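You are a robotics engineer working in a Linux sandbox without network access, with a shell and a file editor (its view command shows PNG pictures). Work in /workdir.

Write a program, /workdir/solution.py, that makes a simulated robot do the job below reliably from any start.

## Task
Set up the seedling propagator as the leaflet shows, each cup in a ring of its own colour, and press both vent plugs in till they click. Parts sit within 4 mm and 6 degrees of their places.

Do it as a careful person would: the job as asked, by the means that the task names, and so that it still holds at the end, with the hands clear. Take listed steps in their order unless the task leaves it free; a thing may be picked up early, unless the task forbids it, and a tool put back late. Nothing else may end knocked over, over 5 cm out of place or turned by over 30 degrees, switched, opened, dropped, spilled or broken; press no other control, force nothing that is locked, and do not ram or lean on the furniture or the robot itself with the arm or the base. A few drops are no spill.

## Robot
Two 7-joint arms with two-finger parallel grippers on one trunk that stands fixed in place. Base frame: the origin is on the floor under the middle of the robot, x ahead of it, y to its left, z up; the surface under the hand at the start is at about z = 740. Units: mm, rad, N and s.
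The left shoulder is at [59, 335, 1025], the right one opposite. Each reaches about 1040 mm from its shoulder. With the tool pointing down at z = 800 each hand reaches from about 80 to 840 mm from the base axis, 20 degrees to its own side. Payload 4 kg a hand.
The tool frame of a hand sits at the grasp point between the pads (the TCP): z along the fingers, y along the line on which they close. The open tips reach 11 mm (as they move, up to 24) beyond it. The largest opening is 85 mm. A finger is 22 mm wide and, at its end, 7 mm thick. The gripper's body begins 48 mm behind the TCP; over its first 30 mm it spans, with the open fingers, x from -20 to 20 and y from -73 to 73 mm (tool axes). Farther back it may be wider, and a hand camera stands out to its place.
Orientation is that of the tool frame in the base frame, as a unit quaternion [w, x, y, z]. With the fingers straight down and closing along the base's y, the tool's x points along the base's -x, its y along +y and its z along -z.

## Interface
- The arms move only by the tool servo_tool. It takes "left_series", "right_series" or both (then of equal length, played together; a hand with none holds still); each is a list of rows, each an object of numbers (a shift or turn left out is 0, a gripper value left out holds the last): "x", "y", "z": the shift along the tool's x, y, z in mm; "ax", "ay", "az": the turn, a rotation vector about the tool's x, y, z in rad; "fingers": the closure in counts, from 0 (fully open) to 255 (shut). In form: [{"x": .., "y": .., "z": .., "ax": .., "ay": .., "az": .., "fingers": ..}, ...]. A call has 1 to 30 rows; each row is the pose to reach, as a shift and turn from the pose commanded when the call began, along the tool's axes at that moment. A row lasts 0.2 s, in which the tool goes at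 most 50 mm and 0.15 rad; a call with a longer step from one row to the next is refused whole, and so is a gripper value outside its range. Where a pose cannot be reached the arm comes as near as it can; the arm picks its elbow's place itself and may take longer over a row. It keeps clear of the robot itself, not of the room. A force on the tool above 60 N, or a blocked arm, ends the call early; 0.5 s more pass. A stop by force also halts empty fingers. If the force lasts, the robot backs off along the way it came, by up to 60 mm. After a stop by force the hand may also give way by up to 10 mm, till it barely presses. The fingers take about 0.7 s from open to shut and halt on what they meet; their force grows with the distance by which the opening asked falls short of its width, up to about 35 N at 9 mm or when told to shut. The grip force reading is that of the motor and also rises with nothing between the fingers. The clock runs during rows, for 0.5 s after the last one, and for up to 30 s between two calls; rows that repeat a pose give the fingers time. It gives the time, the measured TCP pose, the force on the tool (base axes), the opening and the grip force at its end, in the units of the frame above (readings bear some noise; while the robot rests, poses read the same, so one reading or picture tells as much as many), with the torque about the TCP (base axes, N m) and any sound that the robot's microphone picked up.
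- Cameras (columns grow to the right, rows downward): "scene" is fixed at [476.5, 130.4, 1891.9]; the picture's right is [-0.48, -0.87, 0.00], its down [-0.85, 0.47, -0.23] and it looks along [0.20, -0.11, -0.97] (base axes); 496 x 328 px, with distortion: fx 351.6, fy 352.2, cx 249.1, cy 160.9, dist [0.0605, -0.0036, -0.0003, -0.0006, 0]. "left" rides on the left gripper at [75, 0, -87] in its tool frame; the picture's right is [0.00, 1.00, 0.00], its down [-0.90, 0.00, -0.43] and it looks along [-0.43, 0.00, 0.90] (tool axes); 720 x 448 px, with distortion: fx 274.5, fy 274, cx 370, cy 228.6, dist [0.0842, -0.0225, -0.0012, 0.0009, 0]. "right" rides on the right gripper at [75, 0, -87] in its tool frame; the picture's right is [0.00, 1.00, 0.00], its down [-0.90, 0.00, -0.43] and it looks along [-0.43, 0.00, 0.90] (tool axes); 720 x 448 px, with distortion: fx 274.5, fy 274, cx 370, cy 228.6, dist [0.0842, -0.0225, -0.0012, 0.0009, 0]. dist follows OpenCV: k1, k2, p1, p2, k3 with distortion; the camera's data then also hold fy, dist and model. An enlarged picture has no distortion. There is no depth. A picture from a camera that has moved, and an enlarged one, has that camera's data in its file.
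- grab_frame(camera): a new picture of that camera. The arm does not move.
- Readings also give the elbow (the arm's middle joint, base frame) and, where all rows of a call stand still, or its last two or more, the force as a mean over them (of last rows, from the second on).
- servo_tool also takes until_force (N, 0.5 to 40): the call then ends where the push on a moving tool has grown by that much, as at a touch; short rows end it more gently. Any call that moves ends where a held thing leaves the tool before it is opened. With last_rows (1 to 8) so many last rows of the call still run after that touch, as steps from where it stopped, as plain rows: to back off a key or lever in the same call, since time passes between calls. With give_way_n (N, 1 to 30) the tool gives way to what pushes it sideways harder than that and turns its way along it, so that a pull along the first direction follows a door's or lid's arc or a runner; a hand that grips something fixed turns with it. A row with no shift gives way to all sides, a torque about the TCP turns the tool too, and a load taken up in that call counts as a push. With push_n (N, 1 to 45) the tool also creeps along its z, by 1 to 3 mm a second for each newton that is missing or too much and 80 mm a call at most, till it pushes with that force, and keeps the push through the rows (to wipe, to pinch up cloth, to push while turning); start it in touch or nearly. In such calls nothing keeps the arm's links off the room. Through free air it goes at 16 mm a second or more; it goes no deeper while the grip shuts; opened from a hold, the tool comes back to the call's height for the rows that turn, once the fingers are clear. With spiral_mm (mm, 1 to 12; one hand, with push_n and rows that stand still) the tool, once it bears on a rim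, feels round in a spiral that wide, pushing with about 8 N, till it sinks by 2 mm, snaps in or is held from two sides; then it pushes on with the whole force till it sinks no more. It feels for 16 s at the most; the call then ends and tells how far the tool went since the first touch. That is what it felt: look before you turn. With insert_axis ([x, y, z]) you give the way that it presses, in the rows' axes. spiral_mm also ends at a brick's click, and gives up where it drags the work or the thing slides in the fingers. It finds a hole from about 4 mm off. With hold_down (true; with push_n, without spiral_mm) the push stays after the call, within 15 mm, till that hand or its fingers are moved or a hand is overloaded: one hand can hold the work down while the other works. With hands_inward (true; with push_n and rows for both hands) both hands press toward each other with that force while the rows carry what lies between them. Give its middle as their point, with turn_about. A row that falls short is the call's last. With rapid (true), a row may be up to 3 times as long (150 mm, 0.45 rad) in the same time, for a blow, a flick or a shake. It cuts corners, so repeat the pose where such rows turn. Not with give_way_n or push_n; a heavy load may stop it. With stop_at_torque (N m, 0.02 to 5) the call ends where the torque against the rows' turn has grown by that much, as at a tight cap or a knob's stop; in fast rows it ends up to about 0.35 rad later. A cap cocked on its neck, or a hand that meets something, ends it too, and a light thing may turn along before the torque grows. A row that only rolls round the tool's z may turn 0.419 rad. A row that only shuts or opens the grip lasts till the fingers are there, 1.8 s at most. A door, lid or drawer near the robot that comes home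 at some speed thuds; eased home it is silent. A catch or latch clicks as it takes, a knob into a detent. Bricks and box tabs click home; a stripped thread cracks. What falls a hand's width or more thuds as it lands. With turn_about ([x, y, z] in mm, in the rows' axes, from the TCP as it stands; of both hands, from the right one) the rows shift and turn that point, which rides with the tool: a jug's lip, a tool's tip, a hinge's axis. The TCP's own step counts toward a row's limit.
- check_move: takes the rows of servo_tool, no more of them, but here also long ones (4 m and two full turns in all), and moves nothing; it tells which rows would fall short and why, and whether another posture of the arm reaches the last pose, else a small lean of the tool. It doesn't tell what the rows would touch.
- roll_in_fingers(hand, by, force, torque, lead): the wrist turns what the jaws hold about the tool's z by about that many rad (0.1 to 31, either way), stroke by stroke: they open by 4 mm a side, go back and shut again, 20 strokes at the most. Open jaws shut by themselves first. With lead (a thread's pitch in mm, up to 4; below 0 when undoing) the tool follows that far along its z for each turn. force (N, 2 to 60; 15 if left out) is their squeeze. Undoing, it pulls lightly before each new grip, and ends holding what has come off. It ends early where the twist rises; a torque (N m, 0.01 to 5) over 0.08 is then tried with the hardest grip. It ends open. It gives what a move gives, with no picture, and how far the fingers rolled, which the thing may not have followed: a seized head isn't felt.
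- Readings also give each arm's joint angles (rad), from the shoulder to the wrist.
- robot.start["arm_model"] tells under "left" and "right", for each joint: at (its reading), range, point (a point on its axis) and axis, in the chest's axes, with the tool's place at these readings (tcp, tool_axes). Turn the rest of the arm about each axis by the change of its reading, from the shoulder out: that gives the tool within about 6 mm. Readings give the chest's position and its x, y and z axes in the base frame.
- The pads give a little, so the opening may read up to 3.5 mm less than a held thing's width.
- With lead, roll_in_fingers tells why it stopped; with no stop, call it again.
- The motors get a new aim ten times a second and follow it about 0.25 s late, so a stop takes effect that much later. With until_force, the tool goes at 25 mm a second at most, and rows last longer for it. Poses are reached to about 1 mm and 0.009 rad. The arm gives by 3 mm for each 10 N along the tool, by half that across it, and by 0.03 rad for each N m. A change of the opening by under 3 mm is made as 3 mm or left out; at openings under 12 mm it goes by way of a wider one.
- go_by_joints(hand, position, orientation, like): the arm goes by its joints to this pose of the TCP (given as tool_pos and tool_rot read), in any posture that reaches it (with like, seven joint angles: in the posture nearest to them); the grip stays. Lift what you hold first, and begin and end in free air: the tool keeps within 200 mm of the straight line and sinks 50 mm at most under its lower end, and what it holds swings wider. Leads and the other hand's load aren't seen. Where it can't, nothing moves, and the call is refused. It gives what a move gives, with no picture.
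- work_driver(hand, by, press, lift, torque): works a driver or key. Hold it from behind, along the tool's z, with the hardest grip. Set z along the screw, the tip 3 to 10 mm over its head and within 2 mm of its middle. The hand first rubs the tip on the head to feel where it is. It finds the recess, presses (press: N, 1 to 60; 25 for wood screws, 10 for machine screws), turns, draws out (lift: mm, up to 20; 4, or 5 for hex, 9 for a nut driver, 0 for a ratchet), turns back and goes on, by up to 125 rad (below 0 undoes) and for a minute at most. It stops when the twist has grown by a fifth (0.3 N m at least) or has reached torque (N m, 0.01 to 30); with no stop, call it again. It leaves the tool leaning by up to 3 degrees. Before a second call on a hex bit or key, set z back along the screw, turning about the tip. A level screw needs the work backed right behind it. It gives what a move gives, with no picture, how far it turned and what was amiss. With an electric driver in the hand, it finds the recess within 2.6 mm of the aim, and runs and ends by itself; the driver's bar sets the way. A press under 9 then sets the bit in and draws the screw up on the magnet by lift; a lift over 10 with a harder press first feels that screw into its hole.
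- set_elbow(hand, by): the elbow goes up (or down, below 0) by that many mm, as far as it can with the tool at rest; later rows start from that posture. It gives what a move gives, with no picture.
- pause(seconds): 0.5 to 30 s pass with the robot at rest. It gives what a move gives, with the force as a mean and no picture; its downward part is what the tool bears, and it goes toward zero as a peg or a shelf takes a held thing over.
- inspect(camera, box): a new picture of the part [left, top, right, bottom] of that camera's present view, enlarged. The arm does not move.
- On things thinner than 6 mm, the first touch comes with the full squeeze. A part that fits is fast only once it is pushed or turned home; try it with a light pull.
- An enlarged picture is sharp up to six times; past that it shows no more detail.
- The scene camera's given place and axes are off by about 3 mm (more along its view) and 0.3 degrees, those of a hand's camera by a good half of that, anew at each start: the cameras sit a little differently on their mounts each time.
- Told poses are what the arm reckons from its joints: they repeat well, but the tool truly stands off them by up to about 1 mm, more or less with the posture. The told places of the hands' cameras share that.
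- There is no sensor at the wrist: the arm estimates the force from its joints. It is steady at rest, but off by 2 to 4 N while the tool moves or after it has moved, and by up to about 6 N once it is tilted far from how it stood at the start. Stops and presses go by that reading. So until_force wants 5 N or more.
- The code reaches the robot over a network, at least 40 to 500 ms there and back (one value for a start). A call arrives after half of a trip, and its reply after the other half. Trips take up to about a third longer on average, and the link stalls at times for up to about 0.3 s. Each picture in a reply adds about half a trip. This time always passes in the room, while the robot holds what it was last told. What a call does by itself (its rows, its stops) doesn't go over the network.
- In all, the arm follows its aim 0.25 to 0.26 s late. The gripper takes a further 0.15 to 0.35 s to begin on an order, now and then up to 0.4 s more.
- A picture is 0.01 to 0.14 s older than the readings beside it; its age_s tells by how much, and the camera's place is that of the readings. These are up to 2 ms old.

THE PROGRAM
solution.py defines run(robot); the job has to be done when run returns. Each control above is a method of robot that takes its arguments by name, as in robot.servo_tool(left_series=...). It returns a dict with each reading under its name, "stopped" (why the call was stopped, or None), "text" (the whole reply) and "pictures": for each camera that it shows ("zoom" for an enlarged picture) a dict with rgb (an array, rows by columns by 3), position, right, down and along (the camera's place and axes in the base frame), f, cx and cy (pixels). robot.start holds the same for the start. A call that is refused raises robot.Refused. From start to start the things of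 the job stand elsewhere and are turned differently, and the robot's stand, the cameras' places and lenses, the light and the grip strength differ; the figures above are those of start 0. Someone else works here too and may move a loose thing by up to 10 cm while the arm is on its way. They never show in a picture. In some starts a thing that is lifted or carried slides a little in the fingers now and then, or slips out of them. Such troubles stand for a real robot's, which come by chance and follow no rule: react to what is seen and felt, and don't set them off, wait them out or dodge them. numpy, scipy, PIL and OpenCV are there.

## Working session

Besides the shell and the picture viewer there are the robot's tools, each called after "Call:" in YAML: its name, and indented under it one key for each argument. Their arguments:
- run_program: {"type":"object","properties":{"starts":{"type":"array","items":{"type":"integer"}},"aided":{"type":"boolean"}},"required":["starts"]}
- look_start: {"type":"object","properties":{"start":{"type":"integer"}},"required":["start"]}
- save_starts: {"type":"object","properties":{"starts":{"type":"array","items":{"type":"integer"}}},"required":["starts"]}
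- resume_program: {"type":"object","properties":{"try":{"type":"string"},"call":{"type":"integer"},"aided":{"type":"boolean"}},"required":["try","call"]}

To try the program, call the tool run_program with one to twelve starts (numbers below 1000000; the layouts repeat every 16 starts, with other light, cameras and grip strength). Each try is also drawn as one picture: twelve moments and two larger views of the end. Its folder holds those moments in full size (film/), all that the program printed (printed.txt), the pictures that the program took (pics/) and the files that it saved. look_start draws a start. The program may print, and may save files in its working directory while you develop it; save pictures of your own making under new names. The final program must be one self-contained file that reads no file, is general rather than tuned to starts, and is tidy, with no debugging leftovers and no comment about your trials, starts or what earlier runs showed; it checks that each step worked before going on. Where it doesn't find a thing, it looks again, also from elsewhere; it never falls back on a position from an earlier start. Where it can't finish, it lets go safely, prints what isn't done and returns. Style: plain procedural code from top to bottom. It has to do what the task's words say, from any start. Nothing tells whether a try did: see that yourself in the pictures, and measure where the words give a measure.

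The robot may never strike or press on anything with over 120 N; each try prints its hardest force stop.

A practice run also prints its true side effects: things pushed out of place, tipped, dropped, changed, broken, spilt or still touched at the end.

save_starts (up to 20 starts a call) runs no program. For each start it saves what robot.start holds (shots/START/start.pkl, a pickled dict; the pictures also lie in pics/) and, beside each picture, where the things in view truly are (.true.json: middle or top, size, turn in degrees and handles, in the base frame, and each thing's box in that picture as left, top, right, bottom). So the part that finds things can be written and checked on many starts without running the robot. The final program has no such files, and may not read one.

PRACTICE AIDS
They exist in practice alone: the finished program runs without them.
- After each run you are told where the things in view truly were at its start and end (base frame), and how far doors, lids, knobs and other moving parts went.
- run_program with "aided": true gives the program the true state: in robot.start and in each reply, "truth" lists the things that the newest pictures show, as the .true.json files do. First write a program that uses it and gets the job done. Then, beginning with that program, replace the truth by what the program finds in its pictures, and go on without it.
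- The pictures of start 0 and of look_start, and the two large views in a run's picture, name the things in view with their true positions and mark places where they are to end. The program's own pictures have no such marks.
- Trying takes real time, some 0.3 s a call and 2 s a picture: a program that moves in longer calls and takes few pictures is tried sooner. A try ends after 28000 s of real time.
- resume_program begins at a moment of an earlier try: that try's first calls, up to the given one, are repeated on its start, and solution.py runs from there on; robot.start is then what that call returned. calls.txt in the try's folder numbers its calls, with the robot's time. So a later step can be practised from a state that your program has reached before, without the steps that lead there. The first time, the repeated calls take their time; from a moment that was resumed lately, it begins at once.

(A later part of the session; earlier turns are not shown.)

```bash
cd /workdir; cat src/a_head.py src/b_vision.py
```

```text
"""Sets up the seedling propagator: legs, deck, cups, dome and vent plugs, in the leaflet's order.

A pose of a thing is [x, y, yaw in degrees, height of its underside above the table].
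That of a fallen part lies under the spot where it is gripped, with the yaw toward its top.
A station of a hand is [x, y, z, az, tilt]: its TCP, the heading of its camera side and its lean from the vertical.
"""
from contextlib import suppress
from functools import lru_cache
from itertools import islice, product

import cv2
import numpy as np
from scipy.spatial.transform import Rotation

TABLE = 740.0
SIDE = {'left': 1, 'right': -1}
WRIST = 309.5
FOREARM = 400.0
REACH = 718.0
PLAIN_POSTURE = [0.0, 0.3, 0.0, 1.8, 0.0, 0.4, 0.0]

SOCKETS = [(-99, 62.5), (99, 62.5), (-99, -62.5), (99, -62.5)]
RINGS = [(0, 42), (-66, 42), (66, 42), (0, -42), (-66, -42), (66, -42)]
VENTS = [(-75, 0), (75, 0)]

# The leaflet's steps: for each part its carrier, its places on that, and its height above the base's underside.
STEPS = {'leg': ('base', SOCKETS, 4), 'deck': ('base', [(0, 0)], 38), 'cup': ('deck', RINGS, 9),
         'dome': ('base', [(0, 0)], 18), 'plug': ('dome', VENTS, 125)}
# The heights at which a loose part may be inside the base: that of its place; a cup may also stand on the deck.
LEVELS = {**{part: (level,) for part, (_, _, level) in STEPS.items()}, 'cup': (9, 42)}
ROUND = ('leg', 'cup', 'plug')
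BIG = ('deck', 'dome')
FALLEN = {'fallen leg': 'leg', 'fallen cup': 'cup'}

# Things as upright blocks: middle (u, v), half sizes, rounding, top. The table's block is the wall at its right end.
SHAPES = {
    'table': [(705, 0, 100, 2000, 0, 2000)],
    'leaflet': [(0, v + 100, 210, 100, 0, 1.7 * (v + 20)) for v in range(0, 141, 20)],
    'base': [(0, 0, 130, 95, 0, 4), *[(u, v, 0, 0, 13, 11) for u, v in SOCKETS],
             *[(0, side * (95 - half), 130, half, 0, top) for side in (-1, 1) for half, top in ((1.5, 30), (5, 18))],
             *[(side * (130 - half), 0, half, 95, 0, top) for side in (-1, 1) for half, top in ((1.5, 30), (5, 18))]],
    'deck': [(0, 0, 110, 75, 0, 4), (0, 0, 25, 3, 0, 32)],
    'dome': [(0, 0, 125, 90, 0, 105), (0, 0, 30, 6, 0, 131)],
    'leg': [(0, 0, 0, 0, 11, 33), (0, 0, 0, 0, 3, 45)],
    'cup': [(0, 0, 0, 0, 22.5, 50), (0, 0, 0, 0, 18, 85)],
    'plug': [(0, 0, 0, 0, 13, 19)],
    'fallen leg': [(0, 0, 24, 11, 0, 28)],
    'fallen cup': [(0, 0, 44, 22.5, 0, 52)],
}

S = {}


class Mishap(Exception):
    """A step didn't work."""


# ---------------------------------------------------------------- geometry

def unit(az):
    return np.array([np.cos(np.radians(az)), np.sin(np.radians(az)), 0.0])


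def up(h):
    return np.array([0.0, 0.0, h])


def wrap(angle, period=360.0):
    return (angle + period / 2) % period - period / 2


def apart(a, b):
    return float(np.hypot(a[0] - b[0], a[1] - b[1]))


def place(pose, uv=(0, 0), h=0.0):
    """The points at uv in a thing's own axes, h above its underside."""
    return np.r_[pose[:2], TABLE + pose[3] + h] + np.asarray(uv, float) @ [unit(pose[2]), unit(pose[2] + 90)]


def within(pose, points, half_u, half_v):
    """Whether all the points lie in a rectangle round a pose."""
    uv = (points[..., :2] - pose[:2]) @ np.c_[unit(pose[2]), unit(pose[2] + 90)][:2]
    return bool((np.abs(uv) <= (half_u, half_v)).all())


def circle(radius, n, centre=(0, 0)):
    a = np.linspace(0, 2 * np.pi, n, endpoint=False)
    return np.c_[np.cos(a), np.sin(a)] * radius + centre


def patch(us, vs):
    return np.array([(u, v) for u in us for v in vs], float)


def frame(half_u, half_v, gap=8.0, corner=0.0):
    """Points along a rectangle's sides."""
    us = np.linspace(corner - half_u, half_u - corner, int(2 * half_u / gap) + 1)
    vs = np.linspace(corner - half_v, half_v - corner, int(2 * half_v / gap) + 1)
    return np.vstack([patch(us, (-half_v, half_v)), patch((-half_u, half_u), vs)])


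@lru_cache(maxsize=None)
def underside(kind):
    _, _, half_u, half_v, radius, _ = SHAPES[kind][0]
    return circle(radius, 8) if radius else patch(np.linspace(-half_u, half_u, 11), np.linspace(-half_v, half_v, 9))


def height(kind):
    return SHAPES[kind][-1][5]


def axes(station):
    (ca, ct), (sa, st) = np.cos(np.radians(station[3:])), np.sin(np.radians(station[3:]))
    return np.array([[ca * ct, sa, ca * st], [sa * ct, -ca, sa * st], [st, 0, -ct]])


def holding(pose, az, tilt, middle):
    """The station at which a point of the tool frame is at a pose."""
    station = np.array([0.0, 0.0, 0.0, az, tilt])
    station[:3] = place(pose) - axes(station) @ middle
    return station


def shifted(station, rise=0.0, back=0.0):
    return station + np.r_[up(rise) - back * unit(station[3]), 0, 0]


def wrist(station):
    return station[:3] - WRIST * axes(station)[:, 2]


def arm(hand, station):
    """The line from the shoulder to the wrist."""
    return wrist(station) - (59, 335 * SIDE[hand], 1025)


def reachable(hand, station):
    """The station itself or, if it is too far from the shoulder or too near, the nearest one that isn't."""
    line = arm(hand, station)
    length = np.linalg.norm(line)
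    return station + np.r_[line * (np.clip(length, 280, REACH) / length - 1), 0, 0]


def tip(width):
    """How far the fingertips reach beyond the TCP at an opening."""
    return np.sqrt(57.5 ** 2 - (width / 2 - 5.7) ** 2) - 33.0


def finger_points(width):
    """The outline of the finger on the tool's +y side."""
    sections = ((0, 11, 7), (9, 11, 9), (18, 11, 13), (28, 13, 18), (38, 14, 24), (50, 19, 32), (62, 20, 32))
    return np.array([(x, width / 2 + y, tip(width) - back) for back, half, thick in sections
                     for x in (-half, 0, half) for y in np.linspace(0, thick, 2 if thick < 15 else 3)])


@lru_cache(maxsize=None)
def tool_points(width):
    """The outline of fingers, gripper body, wrist and camera in the tool frame."""
    finger = finger_points(width)
    body = [(x, y, z) for z in (-55, -68) for x in (-20, 20) for y in np.linspace(-1, 1, 11) * max(width / 2 + 31, 58)]
    neck = [(x * (40 if z > -130 else 48), y * (64 if z > -90 else 48), z)
            for z in range(-78, -311, -16) for x, y in circle(1, 20)]
    camera = [(x, y, z) for x in (55, 75, 100) for y in (-22, 0, 22) for z in (-80, -125)]
    return np.vstack([finger, finger * [1, -1, 1], body, neck, camera])


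def gaps(points, solid):
    """How far points stay from each of the blocks."""
    c, s = np.cos(np.radians(solid[:, 2])), np.sin(np.radians(solid[:, 2]))
    dx, dy = points[:, :1] - solid[:, 0], points[:, 1:2] - solid[:, 1]
    du = np.maximum(np.abs(dx * c + dy * s) - solid[:, 3], 0)
    dv = np.maximum(np.abs(dy * c - dx * s) - solid[:, 4], 0)
    side = np.maximum(np.sqrt(du * du + dv * dv) - solid[:, 5], 0)
    return np.sqrt((side ** 2 + np.maximum(points[:, 2:] - solid[:, 6], 0) ** 2).min(0))

# ---------------------------------------------------------------- seeing

RED, GREEN, BLUE = np.eye(3)
ANY = np.zeros(3)


def round_edge(radius, top, low, rises, centre=(0, 0)):
    """A circular edge; a radius below 0 is a hole. The colour `rises` grows on leaving the material."""
    out = circle(1, int(np.clip(3 * abs(radius), 12, 48)))
    return [(*(centre + abs(radius) * n), *(np.sign(radius) * n), top, low, *rises) for n in out]


def straight_edges(half_u, half_v, top, low, rises, gap, corner):
    return [(u, v, np.trunc(u / half_u), np.trunc(v / half_v), top, low, *rises)
            for u, v in frame(half_u, half_v, gap, corner)]


def vent_edges(centre):
    return round_edge(13.5, 110.5, 105, RED, centre) + round_edge(-8.2, 109.5, 105, RED, centre)


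# Edges for exact fits: place, outward normal, height of the wall's top and foot, colour step.
EDGES = {kind: np.array(rows, float) for kind, rows in {
    'base': straight_edges(130, 95, 29.5, 0.5, RED, 4, 10),
    'deck': [row for uv in RINGS for row in round_edge(27.7, 6, 4.5, -RED, uv) + round_edge(-23, 6, 4.5, -RED, uv)],
    'dome': vent_edges(VENTS[0]) + vent_edges(VENTS[1]) + straight_edges(30, 6, 130, 105, RED, 2, 3),
    'vent': vent_edges((0, 0)),
    'plug': round_edge(7, 19, 19, -BLUE) + round_edge(13, 16.5, 5, BLUE),
    'cup': round_edge(-20.3, 47.5, 44, -RED) + round_edge(22.5, 47.5, 33, ANY),
    'leg': round_edge(11, 5.5, 0.5, 4 * (GREEN - BLUE)) + round_edge(7.4, 33, 6, ANY) + 3 * round_edge(2.3, 45, 45, -GREEN),
    'socket': round_edge(-10.9, 11, 5, 2 * GREEN) + round_edge(12.9, 11, 6, 4 * RED),
}.items()}


def flanks(profile, scale, margin=0.0):
    """Points on both sides of a lying part's axis, from its radius at places along it."""
    return np.array([(u, side * (scale * radius + margin)) for u, radius in profile for side in (-1, 1)])


CUP_PROFILE = [(-37, 15), (-31, 16), (-25, 17), (-19, 18), (-13, 19.5), (-4, 22.5), (2, 22.5)]
LEG_PROFILE = [(-22, 11), (-20, 11), (-12, 7.4), (-5, 7.4), (1, 7.4), (6, 7.4), (15, 2.5), (18, 2.5)]

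# Patterns for searching: colour class, whether it is wanted there, height, places.
PATTERNS = {
    'table': [('lit', True, 0, frame(588, 338, 12)), ('lit', False, 0, frame(612, 362, 12))],
    'base': [('green', True, 27, frame(127, 92)), ('green', False, 15, frame(146, 111))],
    'deck': [('dark', True, 4, np.vstack([frame(105, 72.5, 8, 20), patch((-95, -80, -65, -50, 50, 65, 80, 95), (-8, 8))])),
             ('dark', False, 5, np.vstack([circle(25.3, 16, uv) for uv in RINGS]))],
    'dome': [('green', True, 109, np.vstack([circle(11, 12, uv) for uv in VENTS])),
             ('green', True, 126, patch(range(-25, 26, 5), (-2.5, 0, 2.5))),
             ('green', False, 108, np.vstack([circle(r, 12, uv) for uv in VENTS for r in (3, 21)]))],
    'leaflet': [('paper', True, 8, patch(range(-205, 206, 10), (5,))), ('table', True, 0, patch(range(-205, 206, 10), (-10,))),
                ('green', True, 150, patch([u + du for u in range(-142, 159, 100) for du in (-15, 0, 15)], (88,))),
                ('green', False, 150, patch(range(-100, 101, 100), (88,))), ('green', False, 122, patch(range(-205, 206, 10), (72,)))],
    'cup': [('plant', True, 45, np.vstack([circle(r, 16) for r in (6, 12, 17)])), ('plant', False, 46, circle(25, 32))],
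    'plug': [('orange', True, 18, circle(10.3, 16)), ('orange', False, 19, circle(2.5, 4)), ('orange', False, 12, circle(21, 16))],
    'leg': [('metal', True, 4, circle(8.5, 16)), ('metal', True, 25, circle(3.5, 6)),
            ('ground', True, 2, np.vstack([circle(r, 24) for r in (15, 21)]))],
    'fallen cup': [('pot', True, 20, np.vstack([flanks(CUP_PROFILE, scale) for scale in (0.3, 0.83)])),
                   ('pot', False, 20, np.vstack([flanks(CUP_PROFILE, 1, 4.5), patch((-47, 13), (-12, -4, 4, 12))])),
                   ('plant', True, 28, patch(range(10, 26, 3), (-2.5, 0, 2.5)))],
    'fallen leg': [('metal', True, 9, np.vstack([flanks(LEG_PROFILE, scale) for scale in (0.2, 0.75)])),
                   ('ground', True, 8, np.vstack([flanks(LEG_PROFILE, 1, 4), patch((-30,), (-7, 0, 7)), [(27, 0)]]))],
}
CLEAR_MATCH = 0.2
BURNT = 245
CELL = 2.5
GRID_X, GRID_Y = np.arange(400, 1300, CELL), np.arange(-850, 850, CELL)


def ramp(value, zero, one):
    return np.clip((value - zero) / (one - zero), 0, 1)


def pixels(pic, points):
    """Where points of the base frame fall in a picture; those out of its view fall far outside."""
    ray = (points - pic['position']) @ np.c_[pic['right'], pic['down'], pic['along']]
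    depth = np.maximum(ray[..., 2], 1.0)
    x, y = ray[..., 0] / depth, ray[..., 1] / depth
    k1, k2, p1, p2, k3 = pic.get('dist', np.zeros(5))
    r2 = np.minimum(x * x + y * y, 2.5)
    gain = 1 + r2 * (k1 + r2 * (k2 + r2 * k3))
    x, y = x * gain + 2 * p1 * x * y + p2 * (r2 + 2 * x * x), y * gain + p1 * (r2 + 2 * y * y) + 2 * p2 * x * y
    uv = np.stack([pic['cx'] + pic['f'] * x, pic['cy'] + pic.get('fy', pic['f']) * y], -1)
    return np.clip(uv, -2000, 3000).astype(np.float32)


def sample(image, uv):
    return cv2.remap(image, uv, None, cv2.INTER_LINEAR)


def log_colours(rgb):
    """Red and blue against green, and brightness, as logarithms."""
    r, g, b = np.log(cv2.GaussianBlur(rgb.astype(np.float32), (0, 0), 0.8) + 6).transpose(2, 0, 1)
    return np.dstack([r - g, b - g, g])


def table_tint(pics):
    """The commonest pale colour in front of the robot is the table's; it serves as each camera's white balance."""
    points = np.stack(np.meshgrid(np.arange(560, 1000, 4), np.arange(-500, 500, 4), [TABLE]), -1)[:, :, 0]
    seen = np.vstack([sample(log_colours(pic['rgb']), pixels(pic, points)).reshape(-1, 3) for pic in pics])
    seen = seen[(seen[:, 2] > 0) & (seen[:, 0] + seen[:, 2] < np.log(BURNT + 6)) & (seen[:, 0] > -0.15)]
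    seen = seen[seen[:, 2] > np.percentile(seen[:, 2], 35), :2]
    tint = np.median(seen, 0)
    for radius in (0.1, 0.06, 0.04, 0.03, 0.03):
        tint = np.median(seen[np.linalg.norm(seen - tint, axis=1) < radius], 0)
    return tint


def restored(rgb, tint):
    """Where green or red is burnt out, takes it to be at least as strong against the next channel as in the table."""
    r, g, b = rgb.astype(np.float32).transpose(2, 0, 1)
    g = np.where(g > BURNT, np.maximum(g, b * np.exp(-tint[1])), g)
    r = np.where(r > BURNT, np.maximum(r, g * np.exp(tint[0])), r)
    return np.dstack([r, g, b]).astype(np.float32)


def hide(pic, points):
    """Leaves what lies behind a solid with these corners out of account."""
    cv2.fillConvexPoly(pic['free'], cv2.convexHull(pixels(pic, points).round().astype(np.int32)), 0)


def develop(pic, p, R, width, tint):
    """Adds to a hand camera's picture what the fingers leave free, its levelled colours and its colour classes."""
    pic['free'] = np.pad(np.ones(np.subtract(pic['rgb'].shape[:2], 2), np.float32), 1)
    finger = finger_points(width)
    finger = (finger - [0, width / 2, 0]) * [1, 0.7, 1] + [0, width / 2, 0]
    knuckle = np.vstack([finger[finger[:, 2] < tip(width) - 30], [(x, y, -58) for x in (-20, 20) for y in (8, 60)]])
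    body = np.array([(x, y, z) for x in (-20, 20) for y in (-60, 60) for z in (-48, -60)])
    for part in (finger[finger[:, 2] > tip(width) - 40], knuckle, body):
        for mirror in ([1, 1, 1], [1, -1, 1]):
            hide(pic, p + part * mirror @ R.T)
    rgb = restored(pic['rgb'], tint)
    a, b, light = (log_colours(rgb) - np.r_[tint, 0].astype(np.float32)).transpose(2, 0, 1)
    plain = ramp(np.hypot(a, b), 0.07, 0.03)
    level = np.percentile(light[(plain > 0.5) | (light > np.percentile(light, 99))], 65)
    light = light - level
    green = ramp(a, -0.08, -0.25) * ramp(b - 0.6 * a, -0.3, -0.1)
    table = plain * ramp(light, -1.0, -0.7)
    grey = ramp(b, 0.015, 0.06) * ramp(abs(a + 0.04), 0.14, 0.08) * ramp(light, -1.1, -0.8)
    pic.update(
        free=cv2.erode(pic['free'], np.ones((5, 5))), green=green, table=table, ground=np.maximum(table, green),
        paper=np.maximum(grey, rgb[..., 2] > BURNT),
        levelled=cv2.GaussianBlur(rgb, (0, 0), 0.7) / np.exp(level + np.r_[tint[0], 0, tint[1]]).astype(np.float32),
        lit=table * ramp(light, -0.48, -0.29),
        metal=grey * ramp(light, 0.2, 0.08),
        dark=ramp(light, -0.45, -0.8) * ramp(np.hypot(a, b - 0.05), 0.35, 0.2),
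        pot=np.maximum(np.maximum(grey, ramp(a, 0.08, 0.2)), ramp(b, -0.45, -0.7) * ramp(a, -0.1, 0.0)),
        plant=ramp(0.6 * np.minimum(a, 0) - b, 0.1, 0.26) * ramp(a, 0.11, 0.05),
        orange=np.maximum(ramp(a, 0.12, 0.3), (rgb[..., 0] > BURNT) * ramp(b, -0.1, -0.2)) * ramp(-b - 0.25 * a, 0.0, 0.06))
    return pic


def plan_view(pics, colour, h, xs, ys):
    """A colour class as seen from above on the level at a height: its weighted sum over the pictures, and the weight."""
    points = np.stack(np.meshgrid(xs, ys, [TABLE + h], indexing='ij'), -1)[:, :, 0]
    total, weight = np.zeros((2, len(xs), len(ys)), np.float32)
    for pic in pics:
        uv, ray = pixels(pic, points), points - pic['position']
        steep = ray[..., 2] ** 2 / (ray ** 2).sum(-1)
        w = sample(pic['free'], uv) * steep * (steep > 0.2)
        total += w * sample(pic[colour], uv)
        weight += w
    return total / np.maximum(weight, 1e-3) * (weight > 0), (weight > 0).astype(np.float32)


def find(pics, kind, level=0.0, near=None, span=30.0, yaws=(0,), most=1):
    """The best matches of a thing's pattern as (score, pose), anywhere or within a span of a place."""
    size = max(np.linalg.norm(layer[3], axis=1).max() for layer in PATTERNS[kind])
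    xs, ys = GRID_X, GRID_Y
    if near is not None:
        xs, ys = (c + CELL * np.arange(-int((span + size) / CELL) - 2, int((span + size) / CELL) + 3) for c in near[:2])
    views = [plan_view(pics, colour, level + h, xs, ys) for colour, _, h, _ in PATTERNS[kind]]
    best, best_yaw = np.zeros((2, len(xs), len(ys)), np.float32)
    for yaw in yaws:
        score = np.ones_like(best)
        for (_, wanted, _, places), (shown, seen) in zip(PATTERNS[kind], views):
            cells = np.round(places @ np.array([unit(yaw)[:2], unit(yaw + 90)[:2]]) / CELL).astype(int)
            half = np.abs(cells).max()
            kernel = np.zeros((2 * half + 1,) * 2, np.float32)
            np.add.at(kernel, tuple((cells + half).T), 1 / len(cells))
            hits, visible = (cv2.filter2D(m, -1, kernel, borderType=cv2.BORDER_CONSTANT) for m in (shown, seen))
            score *= np.clip((hits if wanted else visible - hits) / np.maximum(visible, 0.6), 0, 1)
        best_yaw[score > best] = yaw
        best = np.maximum(best, score)
    if near is not None:
        best *= np.hypot(xs[:, None] - near[0], ys - near[1]) <= span
    matches = []
    for _ in range(most):
        i, j = np.unravel_index(best.argmax(), best.shape)
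        matches.append((float(best[i, j]), np.array([xs[i], ys[j], best_yaw[i, j], level])))
        best *= np.hypot(xs[:, None] - xs[i], ys - ys[j]) > 1.3 * size
    return matches


def edge_match(pic, kind, poses, blur):
    """For each pose, how clearly the picture shows the thing's edges there (0 to 1)."""
    edges = EDGES[kind]
    turn = np.exp(1j * np.radians(poses[:, 2:3]))
    at = poses[:, :1] + 1j * poses[:, 1:2] + turn * (edges[:, 0] + 1j * edges[:, 1])
    out = turn * (edges[:, 2] + 1j * edges[:, 3])
    eye = pic['position']
    wall_seen = ((eye[0] + 1j * eye[1] - at) * out.conj()).real > 0
    z = TABLE + poses[:, 3:] + np.where(wall_seen, edges[:, 5], edges[:, 4])
    gap = max(1.3 * (eye[2] - z.mean()) / pic['f'], blur)
    inner, outer = (pixels(pic, np.dstack([q.real, q.imag, z])) for q in (at - gap * out, at + gap * out))
    step = sample(pic['levelled'], outer) - sample(pic['levelled'], inner)
    step = np.where(edges[:, 6:].any(1), np.maximum((step * edges[:, 6:]).sum(-1), 0), np.abs(step).mean(-1))
    visible = sample(pic['free'], inner) * sample(pic['free'], outer)
    return (step / (step + 0.15) * visible).sum(1) / max(visible.sum(1).max(), 0.25 * len(edges))


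def fit(pic, kind, pose, span=4.0):
    """Refines a pose by the thing's edges; gives the match and the pose. Big things get some play in height, too."""
    size = np.abs(EDGES[kind][:, :2]).max()
    turns = np.degrees(1 / size) if size > 50 else 0.0
    best = pose
    for step, n in ((span / 6, 6), (0.6, 2), (0.4, 1), (0.4, 1), (0.2, 1), (0.2, 1), (0.1, 1), (0.1, 1)):
        k = np.arange(-n, n + 1) * step
        tries = best + np.stack(np.meshgrid(k, k, k[::1 + (n > 2)] * turns if turns else [0.0],
                                            k * 2 if turns and n < 6 else [0.0]), -1).reshape(-1, 4)
        match = edge_match(pic, kind, tries, 0.7 * step) * (1 - 0.001 * (tries[:, 3] - pose[3]) ** 2)
        best = tries[match.argmax()]
    return float(match.max()), best


def best_fit(pic, kind, poses, span):
    return max((fit(pic, kind, pose, span) for pose in poses), key=lambda result: result[0])


def share(pics, colour, points):
    """How much of a colour class the pictures show at the points; NaN if these are mostly hidden."""
    uvs = [pixels(pic, points[None]) for pic in pics]
    seen = sum(sample(pic['free'], uv).sum() for pic, uv in zip(pics, uvs))
    shown = sum((sample(pic[colour], uv) * sample(pic['free'], uv)).sum() for pic, uv in zip(pics, uvs))
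    return shown / seen if seen > 0.6 * len(points) else np.nan


def shows(pics, kind, pose):
    """False if the pictures clearly show no such thing at a pose."""
    colour, _, h, places = PATTERNS[kind][0]
    return not share(pics, colour, place(pose, places, h)) < 0.15


def colour_at(pics, pose, radius, h, centre=(0, 0)):
    """The colour of a cup's rim or of a ring; None if it is hidden."""
    uvs = [pixels(pic, place(pose, circle(radius, 24, centre), h)[None]) for pic in pics]
    seen = np.vstack([sample(pic['levelled'], uv)[sample(pic['free'], uv) > 0.5] for pic, uv in zip(pics, uvs)])
    if len(seen) < 4:
        return None
    r, g, b = np.log(seen + 0.03).T
    red, blue = np.median(r - g), np.median(b - g)
    return 'yellow' if blue + 0.5 * red < -0.21 else 'red' if red > 0.04 else 'white'


def own_colour(pics, kind, pose):
    return colour_at(pics, pose, 21.7, 46.5) if kind == 'cup' else None
```

```bash
cd /workdir; cat src/c_world.py src/d_motion.py
```

```text
# ---------------------------------------------------------------- what stands where

def things(*kinds):
    return [thing for thing in S['things'] if thing['kind'] in kinds]


def the(kind):
    return things(kind)[0]


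def fitted(kind):
    return [thing for thing in things(kind) if thing['slot'] is not None]


def open_slots(kind):
    taken = [thing['slot'] for thing in fitted(kind)]
    return [slot for slot in range(len(STEPS[kind][1])) if slot not in taken]


def slot_pose(kind, slot):
    _, places, level = STEPS[kind]
    base = the('base')['pose']
    return np.r_[place(base, places[slot])[:2], base[2], level]


def slot_colour(kind, slot):
    return S['rings'][slot] if kind == 'cup' else None


def set_base(pose):
    """Notes where the base is, and with it all that has been fitted."""
    base = the('base')
    base['pose'] = np.r_[pose[:2], base['pose'][2] + wrap(pose[2] - base['pose'][2], 180), 0]
    for thing in S['things']:
        if thing['slot'] is not None:
            thing['pose'] = slot_pose(thing['kind'], thing['slot'])


def on_table(points):
    return within(the('table')['pose'], points, 595, 345)


def blocks_of(some):
    """Things as blocks: x, y, yaw, half sizes, rounding and top of each."""
    rows = [(*place(thing['pose'], (u, v))[:2], thing['pose'][2], *size, TABLE + thing['pose'][3] + top)
            for thing in some for u, v, *size, top in SHAPES[thing['kind']]]
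    return np.array(rows, float).reshape(-1, 7)


def blocks(but=None):
    """All that a hand has to keep off."""
    return blocks_of(thing for thing in S['things'] if thing is not but)


def sightings(pics, part, near=None, span=None, but=None):
    """Parts of a kind, upright or fallen, that the pictures show where nothing else is known to be; the clearest first."""
    base, matches = the('base')['pose'], []
    levels = (0, *LEVELS[part]) if near is None or within(base, near, 150, 115) else (0,)
    for kind, level in product([part] + [kind for kind in FALLEN if FALLEN[kind] == part], levels):
        yaws = (0,) if kind in ROUND else range(-180, 0, 3) if kind in BIG else range(0, 360, 6 if but else 15)
        where = (base, 150) if level and near is None else (near, span)
        matches += [(score, kind, pose) for score, pose in find(pics, kind, level, *where, yaws, most=12)
                    if score > 0.3 and within(base, pose, 130, 95) == (level > 0)]
    # One picture hardly tells how high a part stands, so the height that it is known to have counts in its favour.
    matches.sort(key=lambda match: -match[0] - 0.2 * (but is not None and match[2][3] == but['pose'][3]))
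    found = []
    for score, kind, pose in matches:
        core = place(pose, 0.6 * underside(kind), 0.6 * height(kind))
        if on_table(pose) and gaps(core, np.vstack([blocks(but), blocks_of(found)])).min() > 0:
            found.append(dict(kind=kind, pose=pose, colour=own_colour(pics, kind, pose), slot=None, score=score))
    return found


def missing(pics, thing):
    """Whether a fitted part ought to be in plain view, and isn't there."""
    covers = [cover['kind'] for cover in things(*BIG) if cover['pose'][3] > 0]
    exposed = 'plug' if 'dome' in covers else 'cup' if 'deck' in covers else 'leg'
    return thing['kind'] == exposed and thing['slot'] is not None and not shows(pics, exposed, thing['pose'])


def upset(pic, thing):
    """Whether a picture has a good view of a leg or cup, and doesn't show it upright in its place."""
    kind, pose = thing['kind'], thing['pose']
    if np.isnan(share([pic], 'free', place(pose, underside(kind), height(kind) / 2))):
        return False
    return find([pic], kind, pose[3], pose, 5)[0][0] < 0.5 if kind == 'cup' else fit(pic, kind, pose, 3.0)[0] < 0.45


def list_loose(pics, parts):
    """Lists as many parts as are still needed; sightings that a close look didn't bear out come last."""
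    for part in parts:
        if open_slots(part):
            seen = sorted(sightings(pics, part), key=lambda thing: thing['score'] < 0.7 and any(
                apart(thing['pose'], spot) < 35 for spot in S['empty']))
            S['things'] += seen[:len(open_slots(part))]


def take_stock(pics):
    """Lists anew all that isn't fitted yet."""
    for kind in ('table', 'leaflet', 'base'):
        yaws = range(-180, 0, 3) if kind == 'base' else range(-130, -49, 2)
        poses = [pose for score, pose in find(pics, kind, yaws=yaws, most=10)
                 if score > 0.3 and (kind == 'table' or on_table(place(pose, (0, 150 if kind == 'leaflet' else 0))))]
        if not things(kind):
            if not poses:
                raise Mishap('the %s was not found' % kind)
            S['things'].append(dict(kind=kind, pose=poses[0], slot=None))
        elif poses and kind == 'base':
            set_base(poses[0])
        elif poses:
            the(kind)['pose'] = poses[0]
    S['things'] = things('table', 'leaflet', 'base') + [thing for part in STEPS for thing in fitted(part)]
    list_loose(pics, BIG)
    S['things'] = [thing for thing in S['things'] if not missing(pics, thing)]
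    for pic, dome in product(pics, things('dome')):
        if dome['pose'][3] == 0:
            # Its clear walls look much like metal.
            hide(pic, np.vstack([place(dome['pose'], frame(127, 92), h) for h in (0, 105)]))
    list_loose(pics, ROUND)


def stray_in(pic, near):
    """The kind of a part that the picture clearly shows where none is known to be."""
    for part in STEPS:
        for seen in sightings([pic], part, near, 200) if open_slots(part) else ():
            if seen['score'] > 0.7 and all(apart(seen['pose'], thing['pose']) > 20 for thing in things(part)):
                return part
    return None


def locate(pic, kind, pose, span):
    """The exact pose of a thing that stands within a span of where it was; None if the picture doesn't show it."""
    yaws = (0,) if kind in ROUND else pose[2] + np.arange(-30, 31, 3)
    rough = find([pic], kind, pose[3], pose, span, yaws)[0][1]
    match, exact = best_fit(pic, kind, (pose, rough), 6.0)
    return np.r_[exact[:3], pose[3]] if match > CLEAR_MATCH else None


def lens_scale(pics):
    """By how much a camera's focal length is off: with the right one, its pictures agree on where the round parts are."""
    scales = np.arange(0.97, 1.03, 0.001)
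    discord = 50 * abs(scales - 1)
    for thing in things(*ROUND):
        places = []
        for pic in pics:
            match, pose = fit(pic, thing['kind'], thing['pose'], 9.0)
            ray = place(pose, h=EDGES[thing['kind']][:, 4].mean()) - pic['position']
            rays = ray + np.outer(scales - 1, pic['along']) * (ray @ pic['along'])
            if match > 0.3:
                places.append(pic['position'] + rays * ray[2] / rays[:, 2:])
        if places:
            discord += np.linalg.norm(places - np.mean(places, 0), axis=-1).sum(0)
    return scales[discord.argmin()]


# ---------------------------------------------------------------- moving

def tool(hand):
    """The measured place and axes of a hand."""
    w, x, y, z = S['now'][hand + '_tool_rot']
    return np.array(S['now'][hand + '_tool_pos']), Rotation.from_quat([x, y, z, w]).as_matrix()


def stance(hand):
    """The measured station of a hand."""
    p, R = tool(hand)
    return np.r_[p, np.degrees(np.arctan2([R[0, 1], R[2, 0]], [-R[1, 1], -R[2, 2]]))]


def opening(hand):
    return S['now'][hand + '_gripper_width']


def closure(width):
    return int(round(np.interp(width, [0, 8.8, 18.3, 35.3, 52.3, 68.5, 85], [255, 230, 200, 150, 100, 50, 0])))


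def servo(hand, rows, **options):
    """Plays rows; gives why they were stopped, if they were."""
    S['now'] = S['robot'].servo_tool(**{hand + '_series': rows}, **options)
    S['heard'] += str(S['now'].get('heard') or '')
    return S['now']['stopped']


def row(p, R, to_p, to_R):
    """The row that leads from one place and set of axes to another."""
    step = np.r_[R.T @ (to_p - p), Rotation.from_matrix(R.T @ to_R).as_rotvec()]
    return dict(zip(('x', 'y', 'z', 'ax', 'ay', 'az'), step.tolist()))


def fingers(hand, width):
    servo(hand, [dict(fingers=closure(width))])


def sweep(a, b, step):
    """The stations from a to b. The wrist goes straight, which keeps it within reach."""
    def stations(n):
        line = np.linspace(a, b, n + 1)
        line[:, :2] += (np.linspace(wrist(a), wrist(b), n + 1) - [wrist(station) for station in line])[:, :2]
        return line
    pace = np.linalg.norm(np.diff(stations(8)[:, :3], axis=0), axis=1).max()
    return list(stations(int(max(8 * pace / step, np.linalg.norm(b[3:] - a[3:]) / 7)) + 1)[1:])


def course(start, stations, step):
    """The stations, a step apart at most, of a way through some."""
    path = [start]
    for station in stations:
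        path += sweep(path[-1], station, step)
    return path[1:]


def move(hand, *stations, width=None, step=35.0, **options):
    """Takes a hand through the stations. Only a move that feels its way may end short of them."""
    path = course(stance(hand), stations, step) + ([] if options else [stations[-1]])
    grip = {} if width is None else dict(fingers=closure(width))
    p, R = tool(hand)
    for first in range(0, len(path), 25):
        part = path[first:first + 25]
        stopped = servo(hand, [dict(row(p, R, station[:3], axes(station)), **grip) for station in part], **options)
        p, R = part[-1][:3], axes(part[-1])
        if options and stopped:
            return
        if stopped or np.linalg.norm(tool(hand)[0] - p) > 15:
            raise Mishap('the %s hand did not get through: %s' % (hand, stopped or 'it fell short'))


def settle(hand, station):
    """Takes a hand to a station as exactly as it goes."""
    for _ in range(3):
        miss = stance(hand) - station
        if np.hypot(*miss[:2]) < 0.6 and abs(miss[2]) < 3 and np.abs(miss[3:]).max() < 0.3:
            break
        move(hand, station, step=20)


def feel_down(hand, station, step, force):
    """Lowers a hand to a station, or till it touches; gives how far above the station it is then."""
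    move(hand, station, step=step, until_force=force)
    return stance(hand)[2] - station[2]


def clearance(stations, points, solid):
    return min(gaps(station[:3] + points @ axes(station).T, solid).min(initial=99) for station in stations)


def route(hand, a, b, points, solid):
    """A way from a to b for points of the tool frame, high enough to pass over any loose part: its clearance, its stations."""
    floor = TABLE + 105 - min((points @ axes(end).T)[:, 2].min() for end in (a, b))
    a = reachable(hand, shifted(a, max(floor - a[2], 0)))
    best = (-1.0, [])
    for rise, back in sorted(patch(range(0, 241, 30), (0, 70, 140, 210)), key=sum):
        via = [shifted(end, max(floor + rise - end[2], 0), d) for end, d in ((a, 0), (a, back), (b, back), (b, 0))]
        path = course(via[0], via[1:], 25)
        if all(270 < np.linalg.norm(arm(hand, station)) < REACH + 8 for station in via + path):
            gap = clearance(path[1:], points, solid)
            if gap > best[0] + 1:
                best = (gap, (via if back else via[::3]) + [b])
            if gap > 24:
                break
    return best


def hand_outline(hand):
    """Points of a hand and of its load, in the tool frame."""
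    points = tool_points(round(opening(hand)) if S['load'] else 85)[::3]
    return np.vstack([points, S['load']['outline']]) if S['load'] else points


def elbow_room(hand):
    return gaps(np.array([S['now'][hand + '_elbow']]), blocks_of(things('table'))).min(initial=999)


def mind_elbow(hand):
    """Raises an elbow that nears the wall, which swings it inward."""
    if elbow_room(hand) < 175:
        S['now'] = S['robot'].set_elbow(hand=hand, by=float(225 - elbow_room(hand)))


def travel(hand, station):
    """Takes a hand to a station round all that is known; an empty one opens. Near the wall it goes in short stretches."""
    load = S['load']
    gap, stations = route(hand, stance(hand), station, hand_outline(hand), blocks(load and load['thing']))
    if gap < 5:
        raise Mishap('there is no free way for the %s hand' % hand)
    path = course(stance(hand), stations, 32)
    while path:
        count = int(np.clip((elbow_room(hand) - 70) / 42, 2, 24))
        move(hand, *path[:count], width=None if load else 85)
        path = path[count:]
        mind_elbow(hand)


def parking(hand):
    return np.array([500.0, 390 * SIDE[hand], 1080, 0, 5])


def park(hand):
    unwind(hand)
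    if np.linalg.norm(stance(hand) - parking(hand)) > 20:
        travel(hand, parking(hand))


def get_ready(hand):
    """Gets the other hand out of a hand's way."""
    park('left' if hand == 'right' else 'right')
    unwind(hand)


def unfold(hand):
    """Turns a hand's camera to the front, the way round that its last joint allows."""
    model = S['robot'].start['arm_model'][hand]
    way = float(np.sign(model['at'][6] * model['axis'][6][2]))
    servo(hand, [dict(az=0.14 * way), dict(az=0.28 * way)])
    spot = (480.0, 300 * SIDE[hand], 1020)
    move(hand, np.r_[spot, 150 * way, 0], np.r_[spot, 0, 0], parking(hand), width=85)


def unwind(hand):
    """Brings an arm with an empty hand into its plain posture, high above the table, if its joints have wound up."""
    joints = S['now'][hand + '_joint angles']
    if (np.abs(joints[::2]) < (2.0, 2.0, 1.3, 1.6)).all() and joints[1] > 0 and elbow_room(hand) > 85:
        return
    station = np.array([640.0, 280 * SIDE[hand], 1090, 0, 50])
    with suppress(Mishap):
        travel(hand, station)
    if stance(hand)[2] > TABLE + 240:
        x, y, z, w = Rotation.from_matrix(axes(station)).as_quat().tolist()
        S['now'] = S['robot'].go_by_joints(hand=hand, position=station[:3].tolist(), orientation=[w, x, y, z], like=PLAIN_POSTURE)


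def shoot(hand):
    pic = S['robot'].grab_frame(camera=hand)['pictures'][hand]
    scale = S['lens'].get(hand, 1.0)
    return dict(pic, f=pic['f'] * scale, fy=pic.get('fy', pic['f']) * scale), *tool(hand), opening(hand)


def look(hand):
    return develop(*shoot(hand), S['tint'][hand])


def survey():
    """Looks over the whole table with both hands, each time from other places."""
    dx, dy = circle(45, 5)[S['surveys'] % 5] if S['surveys'] else (0, 0)
    S['surveys'] += 1
    pics = {}
    for hand, side in SIDE.items():
        get_ready(hand)
        shots = []
        for x, y, z, tilt in ((510, 350, 1020, 17), (740, 350, 1050, 47), (560, 60, 1020, 30)):
            travel(hand, np.array([x + dx, y * side - 40 + dy, z, 0, tilt]))
            shots.append(shoot(hand))
        S['tint'][hand] = table_tint([shot[0] for shot in shots])
        pics[hand] = [develop(*shot, S['tint'][hand]) for shot in shots]
    take_stock(pics['left'] + pics['right'])
    S['lens'] = S['lens'] or {hand: lens_scale(pics[hand]) for hand in SIDE}
```

```bash
cd /workdir; cat src/e_plan.py
```

```text
# ---------------------------------------------------------------- planning

# How parts are held: their width there, how high and how far behind their middle the fingertips' lower edge is, the
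# openings before and in the grip, the hand's headings from the part's yaw (any, if none) and its tilts, the best first.
# A fallen part is stood up on its foot by a change of the hand's tilt, the lean.
TILTS = (35, 40, 30, 45, 25, 50, 55, 60, 65)
LEG = dict(width=15, low=17, behind=4, wide=38, shut=0, tilts=TILTS)
CUP = dict(width=45, low=35.5, behind=3, wide=63, shut=41, tilts=TILTS)
PLUG = dict(width=26, low=6.5, behind=3, wide=46, shut=0, tilts=TILTS)
DECK = dict(width=50, low=7.5, behind=2, wide=70, shut=0, tilts=TILTS, turns=(90, 270))
DOME = dict(width=60, low=108.5, behind=2, wide=80, shut=0, tilts=TILTS, turns=(90, 270))
GRIPS = {
    'leg': [LEG], 'cup': [CUP], 'plug': [PLUG], 'deck': [DECK], 'dome': [DOME],
    'fallen leg': [dict(LEG, low=2.5, behind=-3, wide=31, turns=(180,), tilts=(60, 65), lean=-97, foot=(-23.8, 11.6)),
                   dict(LEG, low=2.5, behind=-3, wide=31, turns=(0,), tilts=(-30, -35), lean=97, foot=(-23.8, 11.6))],
    'fallen cup': [dict(CUP, low=12, behind=-4, wide=66, turns=(180,), tilts=(55, 60, 50, 65, 45), lean=-77, foot=(-40.4, 14.1)),
                   dict(CUP, low=12, behind=-4, wide=66, turns=(0,), tilts=(-20, -25, -15, -30, -10), lean=77, foot=(-40.4, 14.1))],
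}
# Grips that serve to put a part down elsewhere, turned the way that its own grip needs. Where the arm doesn't reach round
# a fallen part the fingers come at a skew, and turn it as they shut. The slack is how much wider it may be in such a grip.
DETOUR_GRIPS = {
    'deck': [DECK, dict(DECK, width=6, behind=6, wide=26, turns=(0, 180))],
    'dome': [DOME, dict(DOME, width=12, behind=6, wide=32, turns=(0, 180))],
    'fallen leg': [dict(LEG, low=2.5, behind=behind, wide=31 + 0.55 * abs(skew), turns=(turn,), skew=skew, slack=8)
                   for turn, behind in ((0, 3), (180, -1)) for skew in (0, -20, 20, -40, 40)],
    'fallen cup': [dict(CUP, low=12, behind=behind, wide=66 + 0.45 * abs(skew), turns=(turn,), skew=skew, slack=4 + abs(skew) / 2)
                   for turn, behind in ((0, 3), (180, 1)) for skew in (0, -20, 20, -40, 40)],
}
# The shut fingertips on top of a part, to press it in or to roll it.
TOUCHES = {kind: dict(width=0, low=top, behind=0) for kind, top in (('plug', 19), ('fallen leg', 16), ('fallen cup', 45))}


def gripped(grip, tilt):
    """Where the middle of a gripped part's underside is in the tool frame."""
    edge = (np.copysign(11, -tilt), 0, tip(grip['width']))
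    return edge + (grip['behind'], 0, -grip['low']) @ axes(np.array([0, 0, 0, 0, tilt]))


def aligned(pose, grip):
    """The pose of a part once the fingers have shut on it."""
    return pose + (0, 0, grip.get('skew', 0), 0)


def foot(pose, grip):
    """The point of a gripped part that is set down on its goal."""
    u, h = grip.get('foot', (0, 0))
    return place(pose, (u, 0), h)


def effort(hand, station, width, solid):
    """How awkward a station is: turned far, near the end of the arm's reach, on the other side, or close to things.

    The elbow tends to line up behind the hand, so it needs room there.
    """
    line = arm(hand, station)
    near, far = np.linalg.norm(line), np.linalg.norm(line + up(110))
    turn = abs(wrap(station[3] - np.degrees(np.arctan2(line[1], line[0]))))
    across = max(-station[1] * SIDE[hand], 0)
    if far > REACH or near < 300 or turn > 125 or across > 290:
        return np.inf
    gap = gaps(station[:3] + tool_points(width) @ axes(station).T, solid)
    room = gaps(wrist(station)[None] - FOREARM * axes(station)[:, 2], solid).min()
    crowded = (0.5 * np.maximum(12 - gap, 0) + 20 * np.maximum(2 - gap, 0)).sum() + max(160 - room, 0) / 25
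    return turn / 30 * (1 + max(400 - near, 0) / 60) + max(far - 680, 0) / 15 + across / 200 + crowded


def easiest(hand, pose, turns, tilt, middle, width, solid):
    """The least effort with which a hand holds a part at a pose, and the station for it."""
    if turns:
        headings = wrap(pose[2] + np.array(turns))
    else:
        headings = np.degrees(np.arctan2(pose[1] - 335 * SIDE[hand], pose[0])) + np.arange(-90, 91, 10)
    stations = [holding(pose, az, tilt, middle) for az in headings]
    return min(((effort(hand, station, width, solid), station) for station in stations), key=lambda pair: pair[0])


def takes(pose, grips, solid):
    """The ways in which a hand grips a part at a pose, the easiest first.

    Those tried in vain count as harder. So do skewed ones, and the flattest tilts for a leg, which is hard to seat then.
    """
    found = []
    for hand, grip in product(SIDE, grips):
        for rank, tilt in enumerate(grip['tilts']):
            cost, take = easiest(hand, aligned(pose, grip), grip.get('turns'), tilt, gripped(grip, tilt), grip['wide'], solid)
            if cost < 60:
                tries = sum(np.abs(take - other).max() < 12 for other in S['tried'])
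                cost += 0.55 * rank + 4 * (grip is LEG and tilt > 55) + abs(grip.get('skew', 0)) / 4 + 2 * tries
                found.append(dict(effort=cost, hand=hand, grip=grip, take=take))
    return sorted(found, key=lambda plan: plan['effort'])[:36]


def plans(kind, pose, goal, ways, solid):
    """Carries the ways to grip a part on to a goal; the easiest first."""
    found = []
    for way in ways:
        grip, take = way['grip'], way['take']
        cost, put = easiest(way['hand'], goal, None if 'lean' in grip else grip.get('turns'), take[4] + grip.get('lean', 0),
                            (foot(pose, grip) - take[:3]) @ axes(take), grip['width'] + 8, solid)
        outline = (place(aligned(pose, grip), underside(kind)) - take[:3]) @ axes(take)
        found.append(dict(way, effort=way['effort'] + cost, put=put, goal=goal, outline=outline))
    return sorted((plan for plan in found if plan['effort'] < 100), key=lambda plan: plan['effort'])


def passable(plan, solid):
    points = np.vstack([tool_points(plan['grip']['width'])[::3], plan['outline']])
    return route(plan['hand'], plan['take'], plan['put'], points, solid)[0] > 18


def free_spots(kind, near, yaws, solid):
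    """Poses on the table with room for a part; those near a place and not turned far from the first yaw come first."""
    spots = [np.r_[place(the('table')['pose'], uv)[:2], yaw, 0]
             for uv in patch(range(-480, 481, 30), range(-270, 91, 30)) for yaw in yaws]
    spots.sort(key=lambda spot: apart(spot, near) / 100 + abs(spot[2] - yaws[0]) / 30)
    return (spot for spot in spots if on_table(place(spot, underside(kind))) and gaps(place(spot, underside(kind)), solid).min() > 30)


def detour(kind, pose, goal, solid):
    """A plan to put a part down on a free spot from which a hand takes it to its goal, or stands it up, with ease."""
    yaws = (180 if kind in FALLEN else goal[2]) + np.array([0, 1, -1, 2, -2, 3, -3, 4, -4]) * (25 if kind in FALLEN else 15)
    ways = takes(pose, DETOUR_GRIPS[kind], solid)
    pairs = ((first, second) for spot in islice(free_spots(kind, pose, yaws, solid), 1500)
             for first in plans(kind, pose, spot, ways, solid)[:1]
             for second in plans(kind, spot, spot if kind in FALLEN else goal, takes(spot, GRIPS[kind], solid), solid)[:1]
             if second['effort'] < 7)
    pairs = sorted(islice(pairs, 100), key=lambda pair: pair[0]['effort'] + pair[1]['effort'])
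    return next((first for first, second in pairs[:30] if passable(first, solid) and passable(second, solid)), None)


def rolling(kind, pose, solid):
    """A plan to roll a fallen part that can't be gripped toward the side where it has more room, or else toward the robot."""
    sides = [side * unit(pose[2] + 90) for side in (-1, 1)]
    way = max(sides, key=lambda way: np.minimum(gaps(place(pose, underside(kind), 6) + 20 * way, solid), 20).sum() - way[0])
    options = [(*easiest(hand, pose, None, tilt, gripped(TOUCHES[kind], tilt), 0, solid), hand) for hand in SIDE for tilt in TILTS]
    cost, take, hand = min(options, key=lambda option: option[0])
    return dict(effort=cost + 25, hand=hand, take=take, goal=pose, way=way) if cost < 60 else None


def plan_for(thing, goal):
    """How to move a part next: to its goal (with none, upright onto a free spot) or, if it lies badly, to a better spot first."""
    kind, pose, solid = thing['kind'], thing['pose'], blocks(thing)
    goals = islice(free_spots(FALLEN.get(kind, kind), pose, (0,), solid), 0, 60, 6) if goal is None else [goal]
    ways = takes(pose, GRIPS[kind], solid)
    options = sorted((plan for goal in goals for plan in plans(kind, pose, goal, ways, solid)), key=lambda plan: plan['effort'])
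    askew = kind in BIG and pose[3] > 0
    plan = None if askew else next((plan for plan in options[:30] if passable(plan, solid)), None)
    if kind in DETOUR_GRIPS and (plan is None or plan['effort'] > 9):
        other = detour(kind, pose, goal, solid)
        if other and (plan is None or other['effort'] < plan['effort'] + 3):
            plan = other
    if kind in FALLEN and (plan is None or plan['effort'] > 25):
        return rolling(kind, pose, solid) or plan
    return plan


def candidates(kind):
    """The loose parts of a kind with their slots, in the order in which to take them.

    Fallen ones and those in the base already go first; the others are paired with the slots from right to left.
    A deck that has to come out again is cleared of its cups first.
    """
    def slots_for(colour):
        return sorted((slot for slot in open_slots(kind) if slot_colour(kind, slot) == colour),
                      key=lambda slot: slot_pose(kind, slot)[1])
    parts = sorted((thing for thing in things(kind) if thing['slot'] is None), key=lambda thing: thing['pose'][1])
    if kind == 'deck' and any(deck['pose'][3] > 0 for deck in parts) and any(cup['pose'][3] > 0 for cup in things('cup')):
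        return [(cup, None) for cup in things('cup') if cup['pose'][3] > 0]
    pairs = [(thing, None) for thing in things(*FALLEN) if FALLEN[thing['kind']] == kind]
    pairs += [(part, min(slots_for(part['colour']), key=lambda slot: apart(slot_pose(kind, slot), part['pose'])))
              for part in parts if part['pose'][3] > 2 and slots_for(part['colour'])]
    for slot in open_slots(kind):
        colour = slot_colour(kind, slot)
        fitting = [part for part in parts if part['colour'] == colour]
        if fitting:
            pairs.append((fitting[min(slots_for(colour).index(slot), len(fitting) - 1)], slot))
    return pairs + [(part, open_slots(kind)[0]) for part in parts if not slots_for(part['colour'])]


def choose(kind):
    """The part to move next, its slot (None if it is only to be put down better) and the plan. Those hemmed in wait."""
    options = []
    for thing, slot in candidates(kind):
        goal = None if slot is None else slot_pose(kind, slot)
        plan = plan_for(thing, goal)
        if plan:
            options.append((thing, slot if plan['goal'] is goal else None, plan))
            if plan['effort'] < 15:
                break
    if not options:
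        raise Mishap('no %s was found within reach' % kind)
    thing, slot, plan = min(options, key=lambda option: option[2]['effort'])
    S['tried'].append(plan['take'])
    return thing, slot, plan
```

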